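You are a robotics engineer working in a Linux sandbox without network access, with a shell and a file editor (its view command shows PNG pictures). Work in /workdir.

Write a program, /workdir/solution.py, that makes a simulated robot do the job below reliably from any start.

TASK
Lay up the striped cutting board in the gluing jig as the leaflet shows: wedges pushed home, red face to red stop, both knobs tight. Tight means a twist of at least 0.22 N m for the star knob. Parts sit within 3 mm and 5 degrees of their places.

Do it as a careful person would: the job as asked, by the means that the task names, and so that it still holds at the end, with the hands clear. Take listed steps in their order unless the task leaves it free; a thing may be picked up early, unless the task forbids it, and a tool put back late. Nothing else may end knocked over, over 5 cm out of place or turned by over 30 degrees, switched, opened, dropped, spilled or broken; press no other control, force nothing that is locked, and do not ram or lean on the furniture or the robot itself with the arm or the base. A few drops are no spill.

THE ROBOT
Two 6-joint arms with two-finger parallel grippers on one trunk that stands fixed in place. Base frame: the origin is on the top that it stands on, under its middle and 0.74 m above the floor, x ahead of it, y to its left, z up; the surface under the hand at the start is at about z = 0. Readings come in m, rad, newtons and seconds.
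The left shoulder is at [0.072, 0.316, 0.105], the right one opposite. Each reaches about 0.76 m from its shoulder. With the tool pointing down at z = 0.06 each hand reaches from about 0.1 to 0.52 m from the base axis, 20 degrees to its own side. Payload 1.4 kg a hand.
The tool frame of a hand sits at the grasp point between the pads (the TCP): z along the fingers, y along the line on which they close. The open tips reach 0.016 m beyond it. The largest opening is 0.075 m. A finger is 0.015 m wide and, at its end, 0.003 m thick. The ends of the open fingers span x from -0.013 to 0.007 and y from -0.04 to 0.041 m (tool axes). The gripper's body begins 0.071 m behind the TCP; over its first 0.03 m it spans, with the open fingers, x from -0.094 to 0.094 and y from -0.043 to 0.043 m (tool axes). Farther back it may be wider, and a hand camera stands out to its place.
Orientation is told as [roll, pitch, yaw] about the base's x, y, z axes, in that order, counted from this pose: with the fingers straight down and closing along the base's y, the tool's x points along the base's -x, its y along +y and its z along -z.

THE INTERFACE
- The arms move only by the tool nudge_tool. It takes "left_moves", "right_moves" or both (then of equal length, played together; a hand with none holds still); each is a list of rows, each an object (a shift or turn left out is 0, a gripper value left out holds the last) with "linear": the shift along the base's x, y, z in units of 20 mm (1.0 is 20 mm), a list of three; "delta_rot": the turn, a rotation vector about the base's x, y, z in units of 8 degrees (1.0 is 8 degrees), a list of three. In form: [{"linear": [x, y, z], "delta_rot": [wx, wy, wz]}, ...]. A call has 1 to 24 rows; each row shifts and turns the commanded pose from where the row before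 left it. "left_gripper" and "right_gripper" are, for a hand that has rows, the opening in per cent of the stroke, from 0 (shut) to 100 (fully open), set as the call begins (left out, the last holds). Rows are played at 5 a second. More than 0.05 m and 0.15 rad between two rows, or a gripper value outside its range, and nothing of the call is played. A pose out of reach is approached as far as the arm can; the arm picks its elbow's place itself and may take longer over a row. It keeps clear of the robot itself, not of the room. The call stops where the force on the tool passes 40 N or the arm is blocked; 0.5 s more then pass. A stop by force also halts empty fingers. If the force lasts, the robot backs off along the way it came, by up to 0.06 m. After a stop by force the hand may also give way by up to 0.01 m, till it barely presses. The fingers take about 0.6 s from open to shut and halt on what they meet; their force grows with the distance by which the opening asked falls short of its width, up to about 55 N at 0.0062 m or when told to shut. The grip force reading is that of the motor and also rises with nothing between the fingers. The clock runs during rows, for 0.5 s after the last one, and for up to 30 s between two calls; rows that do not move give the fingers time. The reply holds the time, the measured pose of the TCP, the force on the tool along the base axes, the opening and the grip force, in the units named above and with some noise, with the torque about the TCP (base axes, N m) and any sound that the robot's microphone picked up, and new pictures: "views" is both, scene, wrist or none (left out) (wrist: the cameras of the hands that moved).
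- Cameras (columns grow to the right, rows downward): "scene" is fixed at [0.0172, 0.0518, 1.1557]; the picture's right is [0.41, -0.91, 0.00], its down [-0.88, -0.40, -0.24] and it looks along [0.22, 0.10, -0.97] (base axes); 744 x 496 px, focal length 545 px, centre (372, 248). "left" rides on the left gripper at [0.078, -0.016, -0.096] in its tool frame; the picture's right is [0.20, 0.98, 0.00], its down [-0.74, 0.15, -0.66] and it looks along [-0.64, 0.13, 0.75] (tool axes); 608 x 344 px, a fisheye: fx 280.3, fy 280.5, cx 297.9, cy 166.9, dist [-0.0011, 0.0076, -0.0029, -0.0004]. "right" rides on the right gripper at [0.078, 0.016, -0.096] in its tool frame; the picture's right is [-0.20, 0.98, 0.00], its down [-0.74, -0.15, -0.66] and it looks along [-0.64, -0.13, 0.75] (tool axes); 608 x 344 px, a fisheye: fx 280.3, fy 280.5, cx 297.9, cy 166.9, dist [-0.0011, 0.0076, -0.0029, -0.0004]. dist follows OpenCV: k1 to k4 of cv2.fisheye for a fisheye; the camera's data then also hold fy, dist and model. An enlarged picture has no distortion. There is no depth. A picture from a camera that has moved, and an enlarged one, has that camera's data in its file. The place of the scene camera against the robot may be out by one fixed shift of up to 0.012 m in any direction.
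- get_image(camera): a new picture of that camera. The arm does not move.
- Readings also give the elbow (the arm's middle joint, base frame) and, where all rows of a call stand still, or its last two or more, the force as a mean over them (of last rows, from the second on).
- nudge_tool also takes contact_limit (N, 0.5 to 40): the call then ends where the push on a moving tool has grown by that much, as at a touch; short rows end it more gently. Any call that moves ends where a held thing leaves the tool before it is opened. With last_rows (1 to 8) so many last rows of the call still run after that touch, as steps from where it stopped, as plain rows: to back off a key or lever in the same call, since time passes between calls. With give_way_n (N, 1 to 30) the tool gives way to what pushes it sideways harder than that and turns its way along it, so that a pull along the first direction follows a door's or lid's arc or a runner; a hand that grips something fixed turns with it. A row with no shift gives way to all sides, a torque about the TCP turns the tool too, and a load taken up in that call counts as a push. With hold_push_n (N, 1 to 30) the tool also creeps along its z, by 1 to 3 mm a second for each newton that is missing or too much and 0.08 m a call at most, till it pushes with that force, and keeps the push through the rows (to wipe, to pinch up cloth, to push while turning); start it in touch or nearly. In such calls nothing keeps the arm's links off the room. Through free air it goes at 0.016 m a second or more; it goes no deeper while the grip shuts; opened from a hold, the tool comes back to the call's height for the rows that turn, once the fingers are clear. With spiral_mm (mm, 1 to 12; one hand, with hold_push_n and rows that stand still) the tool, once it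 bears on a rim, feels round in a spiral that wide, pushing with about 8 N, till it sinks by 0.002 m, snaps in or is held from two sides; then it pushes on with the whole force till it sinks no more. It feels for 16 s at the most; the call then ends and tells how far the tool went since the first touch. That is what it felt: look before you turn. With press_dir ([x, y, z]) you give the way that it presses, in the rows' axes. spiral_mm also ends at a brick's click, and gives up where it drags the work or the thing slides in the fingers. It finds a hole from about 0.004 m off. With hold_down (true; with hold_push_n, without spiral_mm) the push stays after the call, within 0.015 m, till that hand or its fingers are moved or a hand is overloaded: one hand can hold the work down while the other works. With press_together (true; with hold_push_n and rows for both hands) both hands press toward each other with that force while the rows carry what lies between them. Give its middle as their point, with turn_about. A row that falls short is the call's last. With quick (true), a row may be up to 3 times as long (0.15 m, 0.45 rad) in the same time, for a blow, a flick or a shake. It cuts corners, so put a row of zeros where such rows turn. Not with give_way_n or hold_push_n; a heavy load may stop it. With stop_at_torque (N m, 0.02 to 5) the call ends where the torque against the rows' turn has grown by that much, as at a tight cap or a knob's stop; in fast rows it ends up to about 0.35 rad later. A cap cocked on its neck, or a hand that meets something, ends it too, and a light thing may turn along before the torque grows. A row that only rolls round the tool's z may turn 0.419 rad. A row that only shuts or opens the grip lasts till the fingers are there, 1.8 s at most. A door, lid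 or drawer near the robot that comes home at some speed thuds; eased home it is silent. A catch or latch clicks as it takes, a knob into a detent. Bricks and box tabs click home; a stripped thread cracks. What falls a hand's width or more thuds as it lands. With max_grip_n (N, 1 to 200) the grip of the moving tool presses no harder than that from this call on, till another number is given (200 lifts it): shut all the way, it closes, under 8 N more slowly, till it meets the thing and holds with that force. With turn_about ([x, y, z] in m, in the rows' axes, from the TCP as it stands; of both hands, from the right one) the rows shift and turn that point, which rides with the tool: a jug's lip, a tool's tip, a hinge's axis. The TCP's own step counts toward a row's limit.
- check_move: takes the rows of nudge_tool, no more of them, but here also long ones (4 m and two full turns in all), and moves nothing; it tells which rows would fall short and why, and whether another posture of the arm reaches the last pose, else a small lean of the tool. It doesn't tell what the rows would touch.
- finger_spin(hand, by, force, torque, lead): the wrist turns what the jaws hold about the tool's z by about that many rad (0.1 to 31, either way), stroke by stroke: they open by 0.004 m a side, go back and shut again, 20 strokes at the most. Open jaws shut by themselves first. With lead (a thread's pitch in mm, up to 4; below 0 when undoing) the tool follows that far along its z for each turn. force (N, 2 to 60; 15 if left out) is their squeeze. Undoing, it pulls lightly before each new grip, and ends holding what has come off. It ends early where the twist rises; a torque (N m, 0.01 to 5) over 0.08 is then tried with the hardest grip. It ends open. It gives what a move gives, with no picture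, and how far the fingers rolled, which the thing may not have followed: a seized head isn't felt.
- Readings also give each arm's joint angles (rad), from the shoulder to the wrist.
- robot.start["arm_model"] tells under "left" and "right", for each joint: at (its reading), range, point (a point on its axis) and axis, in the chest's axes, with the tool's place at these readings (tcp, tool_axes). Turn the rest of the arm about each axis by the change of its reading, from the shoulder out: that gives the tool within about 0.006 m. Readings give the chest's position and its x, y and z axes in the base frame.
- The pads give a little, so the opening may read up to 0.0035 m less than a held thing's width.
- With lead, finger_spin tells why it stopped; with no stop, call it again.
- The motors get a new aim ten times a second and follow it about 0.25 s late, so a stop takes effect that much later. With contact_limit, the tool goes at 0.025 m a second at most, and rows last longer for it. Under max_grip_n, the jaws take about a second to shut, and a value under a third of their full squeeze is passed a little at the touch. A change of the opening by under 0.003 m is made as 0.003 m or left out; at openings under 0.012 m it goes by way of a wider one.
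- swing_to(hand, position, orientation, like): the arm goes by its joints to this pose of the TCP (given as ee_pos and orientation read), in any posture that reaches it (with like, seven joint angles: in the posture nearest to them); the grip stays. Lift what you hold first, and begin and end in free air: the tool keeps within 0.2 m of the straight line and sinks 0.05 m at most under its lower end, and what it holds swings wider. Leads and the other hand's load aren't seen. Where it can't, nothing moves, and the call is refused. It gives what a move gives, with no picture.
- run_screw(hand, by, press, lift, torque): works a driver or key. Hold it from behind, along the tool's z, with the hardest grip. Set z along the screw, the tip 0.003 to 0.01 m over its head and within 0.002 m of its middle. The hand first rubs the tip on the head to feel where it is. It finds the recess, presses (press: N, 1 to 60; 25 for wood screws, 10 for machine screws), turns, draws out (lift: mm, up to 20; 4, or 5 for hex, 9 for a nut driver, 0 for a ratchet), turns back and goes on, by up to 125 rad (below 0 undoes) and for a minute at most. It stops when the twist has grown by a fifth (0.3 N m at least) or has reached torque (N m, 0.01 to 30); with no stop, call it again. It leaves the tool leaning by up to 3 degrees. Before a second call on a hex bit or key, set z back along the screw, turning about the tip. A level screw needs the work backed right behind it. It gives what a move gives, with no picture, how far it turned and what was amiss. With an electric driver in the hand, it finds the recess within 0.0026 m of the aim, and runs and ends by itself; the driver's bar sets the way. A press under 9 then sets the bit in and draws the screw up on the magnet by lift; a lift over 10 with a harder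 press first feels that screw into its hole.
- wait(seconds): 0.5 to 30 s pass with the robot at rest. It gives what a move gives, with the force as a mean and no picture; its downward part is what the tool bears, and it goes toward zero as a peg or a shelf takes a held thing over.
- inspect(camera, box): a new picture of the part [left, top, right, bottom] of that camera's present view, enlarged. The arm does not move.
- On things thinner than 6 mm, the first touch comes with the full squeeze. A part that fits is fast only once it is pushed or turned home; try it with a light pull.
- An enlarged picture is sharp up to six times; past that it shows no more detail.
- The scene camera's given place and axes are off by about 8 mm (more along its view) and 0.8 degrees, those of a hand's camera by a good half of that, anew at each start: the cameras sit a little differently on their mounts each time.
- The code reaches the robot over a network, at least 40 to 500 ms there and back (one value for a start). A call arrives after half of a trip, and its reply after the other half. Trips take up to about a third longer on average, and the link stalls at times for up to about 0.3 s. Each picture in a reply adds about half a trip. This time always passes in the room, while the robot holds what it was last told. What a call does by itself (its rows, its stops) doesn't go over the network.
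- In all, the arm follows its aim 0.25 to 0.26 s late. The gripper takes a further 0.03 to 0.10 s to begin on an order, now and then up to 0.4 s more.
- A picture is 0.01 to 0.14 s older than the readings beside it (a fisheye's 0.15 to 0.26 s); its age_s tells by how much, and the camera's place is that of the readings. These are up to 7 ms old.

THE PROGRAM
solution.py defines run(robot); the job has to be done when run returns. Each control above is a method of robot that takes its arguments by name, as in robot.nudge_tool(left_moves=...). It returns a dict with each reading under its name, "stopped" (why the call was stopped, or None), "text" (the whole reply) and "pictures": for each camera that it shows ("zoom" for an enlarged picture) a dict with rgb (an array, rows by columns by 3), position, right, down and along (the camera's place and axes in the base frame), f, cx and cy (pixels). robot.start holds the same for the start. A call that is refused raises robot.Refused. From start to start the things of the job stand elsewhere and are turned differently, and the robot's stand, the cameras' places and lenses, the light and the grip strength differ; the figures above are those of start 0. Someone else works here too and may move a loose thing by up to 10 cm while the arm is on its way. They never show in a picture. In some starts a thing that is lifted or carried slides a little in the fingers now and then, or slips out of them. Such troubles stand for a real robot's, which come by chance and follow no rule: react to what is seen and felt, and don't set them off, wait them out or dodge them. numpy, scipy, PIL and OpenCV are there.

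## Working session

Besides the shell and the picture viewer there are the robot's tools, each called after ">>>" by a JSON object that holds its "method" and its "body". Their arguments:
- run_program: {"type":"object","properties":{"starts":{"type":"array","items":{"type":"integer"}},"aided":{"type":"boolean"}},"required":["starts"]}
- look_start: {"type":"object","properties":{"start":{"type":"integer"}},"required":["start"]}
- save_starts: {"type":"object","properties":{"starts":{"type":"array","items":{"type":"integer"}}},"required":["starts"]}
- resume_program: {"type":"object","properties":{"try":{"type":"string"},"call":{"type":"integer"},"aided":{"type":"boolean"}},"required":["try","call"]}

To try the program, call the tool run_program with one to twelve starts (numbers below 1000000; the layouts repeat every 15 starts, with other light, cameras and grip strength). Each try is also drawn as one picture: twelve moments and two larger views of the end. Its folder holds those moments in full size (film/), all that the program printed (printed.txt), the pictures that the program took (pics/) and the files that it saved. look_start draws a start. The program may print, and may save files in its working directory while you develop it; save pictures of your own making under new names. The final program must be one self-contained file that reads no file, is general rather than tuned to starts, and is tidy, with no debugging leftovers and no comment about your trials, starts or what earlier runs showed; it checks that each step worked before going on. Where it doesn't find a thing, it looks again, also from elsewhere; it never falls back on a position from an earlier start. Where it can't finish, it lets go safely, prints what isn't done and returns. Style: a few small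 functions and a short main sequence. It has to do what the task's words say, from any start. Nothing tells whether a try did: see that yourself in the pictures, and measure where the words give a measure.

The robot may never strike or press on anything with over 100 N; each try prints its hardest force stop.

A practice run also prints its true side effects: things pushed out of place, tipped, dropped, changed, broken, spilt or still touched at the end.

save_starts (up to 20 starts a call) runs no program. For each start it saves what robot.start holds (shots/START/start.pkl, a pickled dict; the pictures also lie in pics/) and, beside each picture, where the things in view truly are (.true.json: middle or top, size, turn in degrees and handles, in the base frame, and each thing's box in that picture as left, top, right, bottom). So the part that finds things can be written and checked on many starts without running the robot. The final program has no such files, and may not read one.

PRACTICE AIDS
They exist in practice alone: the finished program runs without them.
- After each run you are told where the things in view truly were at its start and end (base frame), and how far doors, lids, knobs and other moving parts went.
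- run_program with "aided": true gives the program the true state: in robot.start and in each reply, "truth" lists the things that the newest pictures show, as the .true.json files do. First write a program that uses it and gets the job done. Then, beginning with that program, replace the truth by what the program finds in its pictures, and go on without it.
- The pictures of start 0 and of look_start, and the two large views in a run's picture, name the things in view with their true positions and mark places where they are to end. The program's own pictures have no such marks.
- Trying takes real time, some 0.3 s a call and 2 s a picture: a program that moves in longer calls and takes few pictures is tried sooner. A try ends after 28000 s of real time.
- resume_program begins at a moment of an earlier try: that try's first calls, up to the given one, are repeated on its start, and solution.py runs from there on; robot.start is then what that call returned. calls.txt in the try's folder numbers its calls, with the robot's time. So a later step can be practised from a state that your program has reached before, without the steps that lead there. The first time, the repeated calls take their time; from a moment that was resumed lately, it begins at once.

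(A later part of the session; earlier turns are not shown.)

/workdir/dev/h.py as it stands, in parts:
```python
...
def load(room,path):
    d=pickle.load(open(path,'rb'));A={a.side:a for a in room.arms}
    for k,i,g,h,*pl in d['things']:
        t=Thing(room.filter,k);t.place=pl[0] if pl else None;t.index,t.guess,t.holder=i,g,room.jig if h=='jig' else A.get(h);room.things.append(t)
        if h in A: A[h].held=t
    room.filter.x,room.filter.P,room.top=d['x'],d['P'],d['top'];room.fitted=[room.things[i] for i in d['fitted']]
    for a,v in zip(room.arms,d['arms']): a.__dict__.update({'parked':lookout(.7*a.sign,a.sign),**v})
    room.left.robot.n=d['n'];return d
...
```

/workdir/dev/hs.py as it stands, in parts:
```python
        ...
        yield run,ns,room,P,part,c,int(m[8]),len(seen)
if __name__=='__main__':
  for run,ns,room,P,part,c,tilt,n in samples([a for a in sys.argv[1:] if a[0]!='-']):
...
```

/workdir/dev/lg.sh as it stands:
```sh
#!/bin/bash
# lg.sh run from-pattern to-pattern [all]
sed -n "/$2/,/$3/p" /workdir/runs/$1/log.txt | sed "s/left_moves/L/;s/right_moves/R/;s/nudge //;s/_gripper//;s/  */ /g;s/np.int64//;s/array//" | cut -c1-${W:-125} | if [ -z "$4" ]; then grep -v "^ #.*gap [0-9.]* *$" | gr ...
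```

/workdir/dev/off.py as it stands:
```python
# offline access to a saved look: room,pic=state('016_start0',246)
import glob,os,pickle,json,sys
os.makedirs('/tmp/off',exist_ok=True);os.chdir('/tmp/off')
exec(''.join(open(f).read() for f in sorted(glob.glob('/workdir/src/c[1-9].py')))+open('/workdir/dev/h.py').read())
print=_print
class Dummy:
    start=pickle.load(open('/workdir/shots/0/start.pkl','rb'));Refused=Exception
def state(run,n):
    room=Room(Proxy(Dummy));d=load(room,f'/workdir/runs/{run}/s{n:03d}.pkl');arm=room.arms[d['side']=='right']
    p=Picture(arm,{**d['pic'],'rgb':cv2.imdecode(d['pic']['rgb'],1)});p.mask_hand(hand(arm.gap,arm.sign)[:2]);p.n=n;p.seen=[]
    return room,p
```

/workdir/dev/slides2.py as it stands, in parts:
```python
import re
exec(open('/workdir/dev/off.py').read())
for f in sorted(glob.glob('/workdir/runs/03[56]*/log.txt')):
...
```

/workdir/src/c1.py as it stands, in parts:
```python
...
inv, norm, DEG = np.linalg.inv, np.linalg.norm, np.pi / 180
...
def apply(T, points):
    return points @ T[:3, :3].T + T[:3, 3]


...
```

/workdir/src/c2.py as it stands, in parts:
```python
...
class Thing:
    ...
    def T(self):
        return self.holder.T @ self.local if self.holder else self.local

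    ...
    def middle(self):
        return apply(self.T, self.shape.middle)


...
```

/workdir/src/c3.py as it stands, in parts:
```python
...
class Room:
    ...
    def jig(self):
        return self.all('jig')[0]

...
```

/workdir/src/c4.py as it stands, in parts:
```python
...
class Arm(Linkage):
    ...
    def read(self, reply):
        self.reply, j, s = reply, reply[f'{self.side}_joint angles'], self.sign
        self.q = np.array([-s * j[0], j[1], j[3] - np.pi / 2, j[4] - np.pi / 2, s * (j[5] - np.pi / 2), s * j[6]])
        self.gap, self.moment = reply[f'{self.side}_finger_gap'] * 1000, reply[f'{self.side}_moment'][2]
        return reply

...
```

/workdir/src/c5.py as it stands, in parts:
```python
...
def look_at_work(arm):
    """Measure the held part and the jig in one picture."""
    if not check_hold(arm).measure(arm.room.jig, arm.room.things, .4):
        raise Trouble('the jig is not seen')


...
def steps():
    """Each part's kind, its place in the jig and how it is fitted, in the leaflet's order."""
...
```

```bash
cd /workdir && for r in 036_start105 036_start109 036_start108; do echo "## $r"; W=150 dev/lg.sh $r "checkpoint c8" "checkpoint c9" all | awk '/> hover/{p=1} /> (let_go|release)/{p=0} p' | grep -v "^ #.*'views'\|^> \|^< hover\|swing" | tail -n +1 | cut -c1-130 | head -52; done
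```

```text
## 036_start105
 #449 946.8 {'L': 16} [0.2908, 0.2261, 0.1828] F [3.9, -1.9, 0.0] gap 0.0315 
 #450 949.2 {'L': 8} [0.2917, 0.2249, 0.1372] F [4.4, -1.5, 0.5] gap 0.0315 
 miss [ 0.47 -0.2 -0.52] [0.38 0.23 0.18] dq [-0.18 0.39 -0.23 0.16 0.32 0.35]
 measure#451 caul True share 0.90 moved [ 0.02 -0.11 0.21 -0.06 -0.18 -0.06]
< check_hold cpu 0.2 [-56.94 -0.49 22.58 0.39 -0.13 0.38]
 measure#451 jig True share 0.89 moved [ 1.42 1.22 1.22 -0.01 -0.28 0.19]
 #452 951.8 {'L': 3} [0.2925, 0.2261, 0.1311] F [2.7, -2.0, 0.7] gap 0.0315 
 miss [0.01 0.01 0.63] [0.34 0.26 0.09] dq [-0.14 0.31 -0.4 0.43 0.26 0.22]
 settled 1 [-0.07 0.08 0.83 0.34 0.26 0.08]
 #453 957.0 {'L': 22} [0.2929, 0.2267, 0.1139] F [-4.5, 0.3, 3.9] gap 0.0315 
 miss [-0.21 0.23 4.82] [ 0.04 -1.04 0.37] dq [-0.09 -1.06 -0.24 0.28 0.32 0.47]
 #454 959.3 {'L': 8} [0.2917, 0.2264, 0.1042] F [-0.7, -0.1, 9.4] gap 0.0315 
 miss [-1.64 0.27 10.54] [ 0.08 -0.7 0.03] dq [-0.17 -1.24 -1.32 1.88 0.27 0.21]
Trying again: the caul has caught on something.
 #493 1048.6 {'L': 11} [0.2912, 0.2253, 0.1819] F [0.0, 0.7, -3.5] gap 0.0315 
 #494 1051.0 {'L': 8} [0.2909, 0.2252, 0.1368] F [4.4, -0.5, 0.5] gap 0.0315 
 miss [-0.26 -1.1 -0.91] [-0.31 0.48 0.51] dq [ 0.1 0.33 -0.03 0.08 -0.42 0.41]
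 measure#495 caul True share 0.97 moved [-0.02 0.23 -0.35 -0.14 0.18 0.15]
< check_hold cpu 0.2 [-57.95 -0.66 23.11 0.14 -0.11 -0.06]
 measure#495 jig True share 0.89 moved [-0.01 -0.68 0.63 -0.12 -0.09 -0.03]
 #496 1053.7 {'L': 3} [0.2902, 0.2247, 0.1296] F [3.7, -0.1, -0.1] gap 0.0315 
 miss [-0.04 -0.57 -1.13] [-0.38 0.19 0.53] dq [ 0.22 0.08 0.21 -0.21 -0.41 0.32]
 #497 1055.0 {'L': 3} [0.2902, 0.2247, 0.1295] F [3.7, -1.5, -0.2] gap 0.0315 
 #498 1056.4 {'L': 3} [0.2901, 0.2249, 0.1295] F [2.0, -0.4, 0.0] gap 0.0315 
 settled 3 [-0.4 -0.61 -1.15 -0.35 0.25 0.25]
 #499 1061.6 {'L': 22} [0.2905, 0.2248, 0.1094] F [-1.3, -0.7, -1.5] gap 0.0315 
 miss [-0.77 -0.35 0.16] [-0.14 -0.08 0.14] dq [-0.02 -0.25 0.19 -0.07 -0.12 0.17]
 #500 1063.9 {'L': 8} [0.291, 0.2249, 0.0952] F [0.4, -0.2, 0.7] gap 0.0315 
 miss [-0.24 0.05 0.72] [-0. 0. 0.09] dq [ 0.01 -0.08 -0.09 0.16 -0. 0.07]
 #501 1066.6 {'L': 10} [0.2904, 0.2243, 0.0714] F [0.0, 0.7, 1.4] gap 0.0315 
 miss [-0.99 -0.32 -0.04] [-0.11 0.03 0.03] dq [-0.05 -0.19 0.2 -0.03 -0.12 0.08]
## 036_start109
 #450 860.8 {'L': 15} [0.288, 0.2298, 0.1848] F [4.0, -1.4, 0.7] gap 0.0317 
 #451 863.0 {'L': 8} [0.2905, 0.2293, 0.1393] F [0.3, -0.4, 0.0] gap 0.0317 
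 miss [-1.05 -0.54 0.73] [-0.03 0.04 -0.21] dq [-0.16 -0.15 -0. 0.18 -0.04 -0.05]
 measure#452 caul True share 0.97 moved [-0.03 0.2 -0.13 0.2 -0.01 0.02]
< check_hold cpu 0.2 [-56.15 -0.49 24.16 -0.18 -0.34 -0.45]
 measure#452 jig True share 0.86 moved [ 1.53 0.02 0.35 -0.04 -0.21 0.04]
 #453 865.4 {'L': 4} [0.2923, 0.2293, 0.1315] F [-0.1, -0.7, 0.1] gap 0.0317 
 miss [-0.32 -0.6 1.21] [ 0.08 0.04 -0.2 ] dq [-0.2 0.02 -0.29 0.32 0.06 -0. ]
 settled 1 [-0.3 -0.41 1.25 0.07 0.04 -0.2 ]
 #454 870.4 {'L': 22} [0.2916, 0.229, 0.1218] F [-5.0, -0.1, 7.8] gap 0.0315 
 miss [-2.09 -1.37 12.75] [-0.51 -1.2 -0.04] dq [-0.25 -1.73 -1.29 1.7 -0.2 0.22]
Trying again: the caul has caught on something.
 #492 952.2 {'L': 13} [0.2877, 0.2308, 0.1837] F [4.0, 0.2, 1.4] gap 0.0315 
 #493 954.3 {'L': 8} [0.2896, 0.229, 0.1381] F [-0.9, 0.2, 1.2] gap 0.0315 
 miss [-0.43 -1.23 0.71] [-0.4 0.05 0.17] dq [-0. -0.07 -0.08 0.09 -0.4 0.18]
 measure#494 caul True share 0.98 moved [-0.01 0.24 -1.49 -0.25 0.56 0.12]
< check_hold cpu 0.2 [-58.29 -0.71 23.91 0.36 -0.68 0.35]
 measure#494 jig True share 0.83 moved [ 0.38 -0.84 -0.35 -0.03 -0.06 -0.16]
 #495 956.5 {'L': 3} [0.2902, 0.2295, 0.1299] F [3.3, -0.5, 1.3] gap 0.0315 
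 miss [ 0.08 -0.11 0.24] [-0.08 0.28 0.19] dq [ 0.09 0.25 -0.26 0.27 -0.14 0.09]
 settled 1 [-0.04 -0.28 0.44 -0.07 0.28 0.19]
 #496 961.5 {'L': 22} [0.2914, 0.2298, 0.1088] F [-1.4, -0.6, -1.5] gap 0.0315 
 miss [0.39 0.66 0.16] [ 0.23 -0.25 0.02] dq [-0.02 -0.13 0.06 -0.12 0.29 0.04]
 #497 963.7 {'L': 8} [0.2905, 0.2301, 0.0952] F [0.0, -0.2, 1.4] gap 0.0315 
 miss [-0.03 0.77 1.74] [ 0.25 0.04 -0.1 ] dq [-0. -0.01 -0.38 0.49 0.24 -0.1 ]
 #498 966.2 {'L': 10} [0.2911, 0.2298, 0.0707] F [0.6, -0.4, 0.7] gap 0.0315 
 miss [-0.29 0.98 -0.18] [ 0.31 0.26 -0.09] dq [ 0.03 0.21 -0.13 0.26 0.24 -0.12]
## 036_start108
 #531 1193.4 {'L': 14} [0.2903, 0.2309, 0.1831] F [3.7, -1.2, 1.2] gap 0.0315 
 #532 1195.7 {'L': 8} [0.2911, 0.232, 0.1368] F [3.3, -1.9, 0.3] gap 0.0315 
 miss [-0.7 -0.44 0.74] [0.03 0.33 0.58] dq [-0.07 0.2 -0.35 0.52 0.06 0.65]
 measure#533 caul True share 0.98 moved [-1.56 0.02 -4.52 -0.02 4.34 -0.01]
< check_hold cpu 0.2 [-58.48 -0.52 23.23 -0.01 -14.74 0.42]
 measure#533 jig True share 0.96 moved [ 1.31 1.46 0.89 0.04 -0.23 0.14]
 #534 1198.7 {'L': 5} [0.2911, 0.2342, 0.1283] F [4.4, -0.6, 0.7] gap 0.0315 
 miss [-0.59 0.5 0.65] [-0.03 0.29 0.46] dq [ 0.15 0.11 -0.26 0.45 -0.03 0.33]
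 #535 1200.0 {'L': 3} [0.2911, 0.2341, 0.1283] F [2.1, 0.1, 0.9] gap 0.0315 
 #536 1201.3 {'L': 3} [0.2919, 0.2337, 0.1286] F [2.7, -1.1, 1.1] gap 0.0315 
 settled 3 [ 0.61 -0.01 0.61 -0.02 -0.12 0.38]
 #537 1206.4 {'L': 22} [0.2925, 0.2336, 0.1088] F [-0.6, -0.8, 0.0] gap 0.0315 
 miss [0.07 0.16 1.64] [-0.15 -0.3 0.13] dq [ 0.08 -0.32 -0.08 0.07 -0.04 0.06]
 #538 1208.7 {'L': 8} [0.2916, 0.2332, 0.0936] F [1.1, -1.2, 1.6] gap 0.0315 
 miss [-0.84 0.43 1.39] [-0.16 -0.16 -0.12] dq [ 0.11 -0.43 0.06 0.15 -0.16 -0.2 ]
 #539 1211.4 {'L': 10} [0.2915, 0.2328, 0.0695] F [-0.3, -0.1, 1.7] gap 0.0315 
 miss [-0.19 -0.28 0.47] [-0.03 -0.02 -0.21] dq [-0.06 -0.08 -0.04 0.07 -0.06 -0.14]
```

```bash
cd /workdir && cat > dev/hov.py <<'E'
import re
exec(open('/workdir/dev/off.py').read())
print=lambda *a:None
def cases(kinds,pat='03[1-9]*'):
  for f in sorted(glob.glob('/workdir/runs/%s/log.txt'%pat)):
    run=f.split('/')[-2];L=open(f).read().split('\n')
    for i,l in enumerate(L):
        m=re.match(r' *measure#(\d+) jig',l)
        if m and L[i-1].startswith('< check_hold') and os.path.exists(f'/workdir/runs/{run}/s{int(m.group(1)):03d}.pkl'):
            k=L[i-2].split()[1]
            if k in kinds:
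                rest=[x for x in L[i:] if re.match('Trying|knob at|> release',x)][:2]
                yield run,int(m.group(1)),k,' / '.join(re.sub(' +',' ',r)[:32] for r in rest)
if __name__=='__main__':
  for run,n,k,res in cases(sys.argv[1:]):
    room,pic=state(run,n);d=pickle.load(open(f'/workdir/runs/{run}/s{n:03d}.pkl','rb'));arm=room.left
    if not d['truth']: continue
    arm.look=lambda:pic
    try: look_at_work(arm)
    except Trouble: continue
    part=arm.held;t=min([t for t in d['truth'] if k in t['name']],key=lambda t:norm(np.array(t['centre'])*1000-part.middle))
    j=[t for t in d['truth'] if 'jig' in t['name']][0]
    JT={}
    _print(run,n,k,'part',np.array(t['centre'])*1000-part.middle,'jig',np.array(j['centre'])*1000-room.jig.middle,'rel',np.array(t['centre'])*1000-part.middle-np.array(j['centre'])*1000+room.jig.middle,j['yaw'],res)
E
OMP_NUM_THREADS=1 python3 dev/hov.py caul knob 2>&1 | cut -c1-210
```

```text
Traceback (most recent call last):
  File "/workdir/dev/hov.py", line 22, in <module>
    j=[t for t in d['truth'] if 'jig' in t['name']][0]
      ~~~~~~~~~~~~~~~~~~~~~~~~~~~~~~~~~~~~~~~~~~~~~^^^
IndexError: list index out of range
```

```bash
cd /workdir && python3 - <<'E'
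import pickle
d=pickle.load(open('runs/036_start105/s451.pkl','rb'))
for t in d['truth']: print({k:v for k,v in t.items() if k!='box'})
E
```

```text
{'name': 'cherry strip', 'centre': [0.421, 0.229, 0.033], 'size': [0.24, 0.028, 0.03], 'yaw': 90.0, 'tilt': 0, 'foot_top_z': [0.018, 0.048]}
{'name': 'maple strip', 'centre': [0.398, 0.23, 0.033], 'size': [0.24, 0.018, 0.03], 'yaw': 90.0, 'tilt': 0, 'foot_top_z': [0.018, 0.048]}
{'name': 'walnut strip', 'centre': [0.374, 0.229, 0.033], 'size': [0.24, 0.03, 0.03], 'yaw': -90.0, 'tilt': 0, 'foot_top_z': [0.018, 0.048]}
{'name': 'padauk strip', 'centre': [0.352, 0.229, 0.033], 'size': [0.24, 0.014, 0.03], 'yaw': 90.0, 'tilt': 0, 'foot_top_z': [0.018, 0.048]}
{'name': 'maple strip', 'centre': [0.336, 0.231, 0.033], 'size': [0.24, 0.018, 0.03], 'yaw': 90.0, 'tilt': 0, 'foot_top_z': [0.018, 0.048]}
{'name': 'cherry strip', 'centre': [0.313, 0.231, 0.033], 'size': [0.24, 0.028, 0.03], 'yaw': -90.0, 'tilt': 0, 'foot_top_z': [0.018, 0.048]}
{'name': 'wedge', 'centre': [0.28, 0.307, 0.06], 'size': [0.03, 0.038, 0.065], 'yaw': -90.0, 'tilt': 1, 'foot_top_z': [0.028, 0.093]}
{'name': 'wedge', 'centre': [0.28, 0.153, 0.061], 'size': [0.03, 0.038, 0.065], 'yaw': -90.0, 'tilt': 0, 'foot_top_z': [0.028, 0.093]}
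{'name': 'oak caul', 'centre': [0.347, 0.228, 0.128], 'size': [0.032, 0.238, 0.025], 'yaw': 90.0, 'tilt': 1, 'foot_top_z': [0.112, 0.143]}
{'name': 'star knob', 'centre': [0.387, -0.244, 0.012], 'size': [0.038, 0.038, 0.024], 'yaw': 105.0, 'tilt': 0, 'foot_top_z': [0.0, 0.024]}
{'name': 'star knob', 'centre': [0.495, -0.294, 0.012], 'size': [0.038, 0.038, 0.024], 'yaw': -11.0, 'tilt': 0, 'foot_top_z': [0.0, 0.024]}
{'name': 'leaflet', 'centre': [0.594, 0.2, 0.133], 'size': [0.42, 0.193, 0.265], 'yaw': -95.0, 'tilt': 0, 'foot_top_z': [0.0, 0.265]}
```

```bash
cd /workdir && python3 - <<'E'
s=open('dev/hov.py').read()
i=s.index("    j=[t for t")
s=s[:i]+"""    goal=apply(room.jig.T@(part.place if part.place is not None else min([p for kk,p,_ in steps() if kk==k],key=lambda p:norm((room.jig.T@p)[:2,3]-part.middle[:2]))),part.shape.middle)
    last=pickle.load(open(sorted(glob.glob(f'/workdir/runs/{run}/s*.pkl'),key=lambda f:(len(f),f))[-1],'rb'))['truth']
    fin=min([u for u in last if k in u['name']],key=lambda u:norm(np.array(u['centre'])*1000-goal),default=t)
    tc=np.array(t['centre'])*1000
    _print(run[4:],n,k,'true',tc[:2],'believed offset',(part.middle-goal)[:2],'=> aim at true',(tc-part.middle+goal)[:2].round(1),'final',fin['centre'][:2],res)
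"""
open('dev/hov.py','w').write(s)
E
OMP_NUM_THREADS=1 python3 dev/hov.py caul knob 2>&1 | cut -c1-210
```

```text
start26 449 caul true [345. 229.] believed offset [-2.78 -0.67] => aim at true [347.8 229.7] final [0.347, 0.229] > release left  / knob at 0 [-0.52 -0.77 -0.77 0.0
start26 482 knob true [244. 232.] believed offset [-1.7  1.8] => aim at true [245.7 230.2] final [0.247, 0.23] knob at 0 [-0.52 -0.77 -0.77 0.0 / knob at circ [-0.51 0.61 -0.77 -
start26 491 knob true [245. 231.] believed offset [-0.79  0.62] => aim at true [245.8 230.4] final [0.247, 0.23] knob at 1 [ 0.75 0.37 -4.7 -0. - / > release right 
Traceback (most recent call last):
  File "/workdir/dev/hov.py", line 19, in <module>
    try: look_at_work(arm)
         ~~~~~~~~~~~~^^^^^
  File "<string>", line 1304, in look_at_work
  File "<string>", line 1635, in g
  File "<string>", line 1182, in check_hold
AttributeError: 'NoneType' object has no attribute 'put'
```

```bash
cd /workdir && sed -i 's/    if not d\[.truth.\]: continue/    if not d["truth"] or not arm.held: continue/' dev/hov.py && OMP_NUM_THREADS=1 python3 dev/hov.py caul knob 2>&1 | cut -c1-200
```

```text
start26 449 caul true [345. 229.] believed offset [-2.78 -0.67] => aim at true [347.8 229.7] final [0.347, 0.229] > release left  / knob at 0 [-0.52 -0.77 -0.77 0.0
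start26 482 knob true [244. 232.] believed offset [-1.7  1.8] => aim at true [245.7 230.2] final [0.247, 0.23] knob at 0 [-0.52 -0.77 -0.77 0.0 / knob at circ [-0.51 0.61 -0.77 -
start26 491 knob true [245. 231.] believed offset [-0.79  0.62] => aim at true [245.8 230.4] final [0.247, 0.23] knob at 1 [ 0.75 0.37 -4.7 -0. - / > release right 
start39 249 knob true [438. -44.] believed offset [ 185.82 -275.12] => aim at true [252.2 231.1] final [0.164, -0.004] > release left  / > release left 
start48 523 caul true [346. 228.] believed offset [-1.06 -2.2 ] => aim at true [347.1 230.2] final [0.347, 0.23] Trying again: the caul has caugh / > release left 
start48 574 caul true [346. 229.] believed offset [-1.19 -0.63] => aim at true [347.2 229.6] final [0.347, 0.23] > release left  / > release right 
start48 629 knob true [246. 230.] believed offset [0.11 1.58] => aim at true [245.9 228.4] final [0.247, 0.23] knob at 0 [ 0.07 0.16 -2.5 0. -0 / Trying again: the knob has caugh
start48 638 knob true [150. 197.] believed offset [-96.06 -34.11] => aim at true [246.1 231.1] final [0.247, 0.23] > release left  / knob at 0 [-0.21 -0.22 -0.88 0. 
start48 674 knob true [244. 229.] believed offset [-1.91 -0.77] => aim at true [245.9 229.8] final [0.247, 0.23] knob at 0 [-0.21 -0.22 -0.88 0.  / knob at circ [ 1.46 0.63 -6.79 0
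start48 867 knob true [395. -65.] believed offset [ -56.46 -294.4 ] => aim at true [451.5 229.4] final [0.478, 0.136] > release left  / Trying again: forced drop.
start53 1159 caul true [348. 279.] believed offset [ 0.25 -0.15] => aim at true [347.7 279.2] final [0.348, 0.28] > release left  / > release right 
start53 1226 knob true [249. 277.] believed offset [ 2.91 -2.42] => aim at true [246.1 279.4] final [0.247, 0.28] knob at 0 [-0.19 0.04 -5.31 0. 0 / > release right 
start105 451 caul true [347. 228.] believed offset [-0.03 -1.51] => aim at true [347.  229.5] final [0.347, 0.229] Trying again: the caul has caugh / > release left 
start105 459 caul true [350. 441.] believed offset [  2.7  211.59] => aim at true [347.3 229.4] final [0.347, 0.229] > release left  / > release left 
start105 495 caul true [347. 230.] believed offset [-0.1   0.51] => aim at true [347.1 229.5] final [0.347, 0.229] > release left  / > release right 
start105 559 knob true [247. 229.] believed offset [ 0.35 -0.6 ] => aim at true [246.7 229.6] final [0.247, 0.23] knob at 0 [-1.31 0.15 -4.69 0. 0 / > release right 
start105 751 knob true [386. -82.] believed offset [ -58.54 -310.64] => aim at true [444.5 228.6] final [0.449, 0.23] > release left  / knob at 0 [-0.46 -0.43 0.11 0. -
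start105 794 knob true [453. 228.] believed offset [ 4.33 -2.14] => aim at true [448.7 230.1] final [0.449, 0.23] knob at 0 [-0.46 -0.43 0.11 0. - / knob at circ [-0.32 0.12 -2.15 0
start105 799 knob true [448. 230.] believed offset [-0.8   0.19] => aim at true [448.8 229.8] final [0.449, 0.23] knob at 1 [-0.57 0.1 -0.48 0.01  / knob at circ [ 0.86 0.62 -5.98 0
start108 533 caul true [345. 229.] believed offset [-1.84 -1.09] => aim at true [346.8 230.1] final [0.347, 0.229] > release left  / > release right 
start108 593 knob true [245. 230.] believed offset [-1.46 -1.13] => aim at true [246.5 231.1] final [0.247, 0.23] knob at 0 [ 1.48 0.07 -1.78 0. - / knob at circ [ 0.19 0.61 -1.81 0
start108 607 knob true [245. 232.] believed offset [-0.98  0.8 ] => aim at true [246.  231.2] final [0.247, 0.23] knob at 1 [ 0.87 0.24 -5.91 0.01 / > release right 
start108 796 knob true [447. 230.] believed offset [-2.33  0.02] => aim at true [449.3 230. ] final [0.449, 0.23] knob at 0 [-0.49 0.04 -4.38 0. - / Trying again: the knob lies 3.7 
start109 452 caul true [345. 228.] believed offset [-2.39 -1.96] => aim at true [347.4 230. ] final [0.347, 0.229] Trying again: the caul has caugh / > release left 
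start109 459 caul true [403. 490.] believed offset [ 57.02 259.35] => aim at true [346.  230.7] final [0.347, 0.229] > release left  / > release left 
start109 494 caul true [346. 229.] believed offset [-0.92 -0.26] => aim at true [346.9 229.3] final [0.347, 0.229] > release left  / knob at 0 [-0.42 0.1 -1.58 0.01 
start109 522 knob true [245. 230.] believed offset [-0.22 -0.4 ] => aim at true [245.2 230.4] final [0.247, 0.23] knob at 0 [-0.42 0.1 -1.58 0.01  / knob at circ [ 0.09 1.13 -1.66 0
start109 529 knob true [246. 232.] believed offset [0.12 1.44] => aim at true [245.9 230.6] final [0.247, 0.23] knob at 1 [-0.53 0.23 -1.7 0. -0 / knob at circ [-0.53 1.05 -1.74 -
start109 534 knob true [244. 231.] believed offset [-1.03  1.2 ] => aim at true [245.  229.8] final [0.247, 0.23] knob at 2 [-0.85 -1.8 -2.01 0. - / knob at circ [-0.83 -0.52 -1.85 
start109 541 knob true [244. 230.] believed offset [-1.57 -0.41] => aim at true [245.6 230.4] final [0.247, 0.23] knob at 3 [-0.41 1.86 -2.16 -0.  / knob at circ [ 0.36 1.45 -1.86 0
start109 548 knob true [245. 231.] believed offset [-0.05  0.58] => aim at true [245.  230.4] final [0.247, 0.23] knob at 4 [-2.02 -0.26 -1.8 0. - / knob at circ [-1.24 0.18 -1.78 0
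start109 554 knob true [245. 231.] believed offset [-0.36  0.48] => aim at true [245.4 230.5] final [0.247, 0.23] knob at 5 [ 2.33 -0.62 -4.62 -0. / knob at 0 [-0.61 -0.96 -5.8 0. 0
start109 718 knob true [449. 233.] believed offset [-1.08  3.49] => aim at true [450.1 229.5] final [0.449, 0.23] knob at 0 [-0.61 -0.96 -5.8 0. 0 / Trying again: the knob is not wh
```

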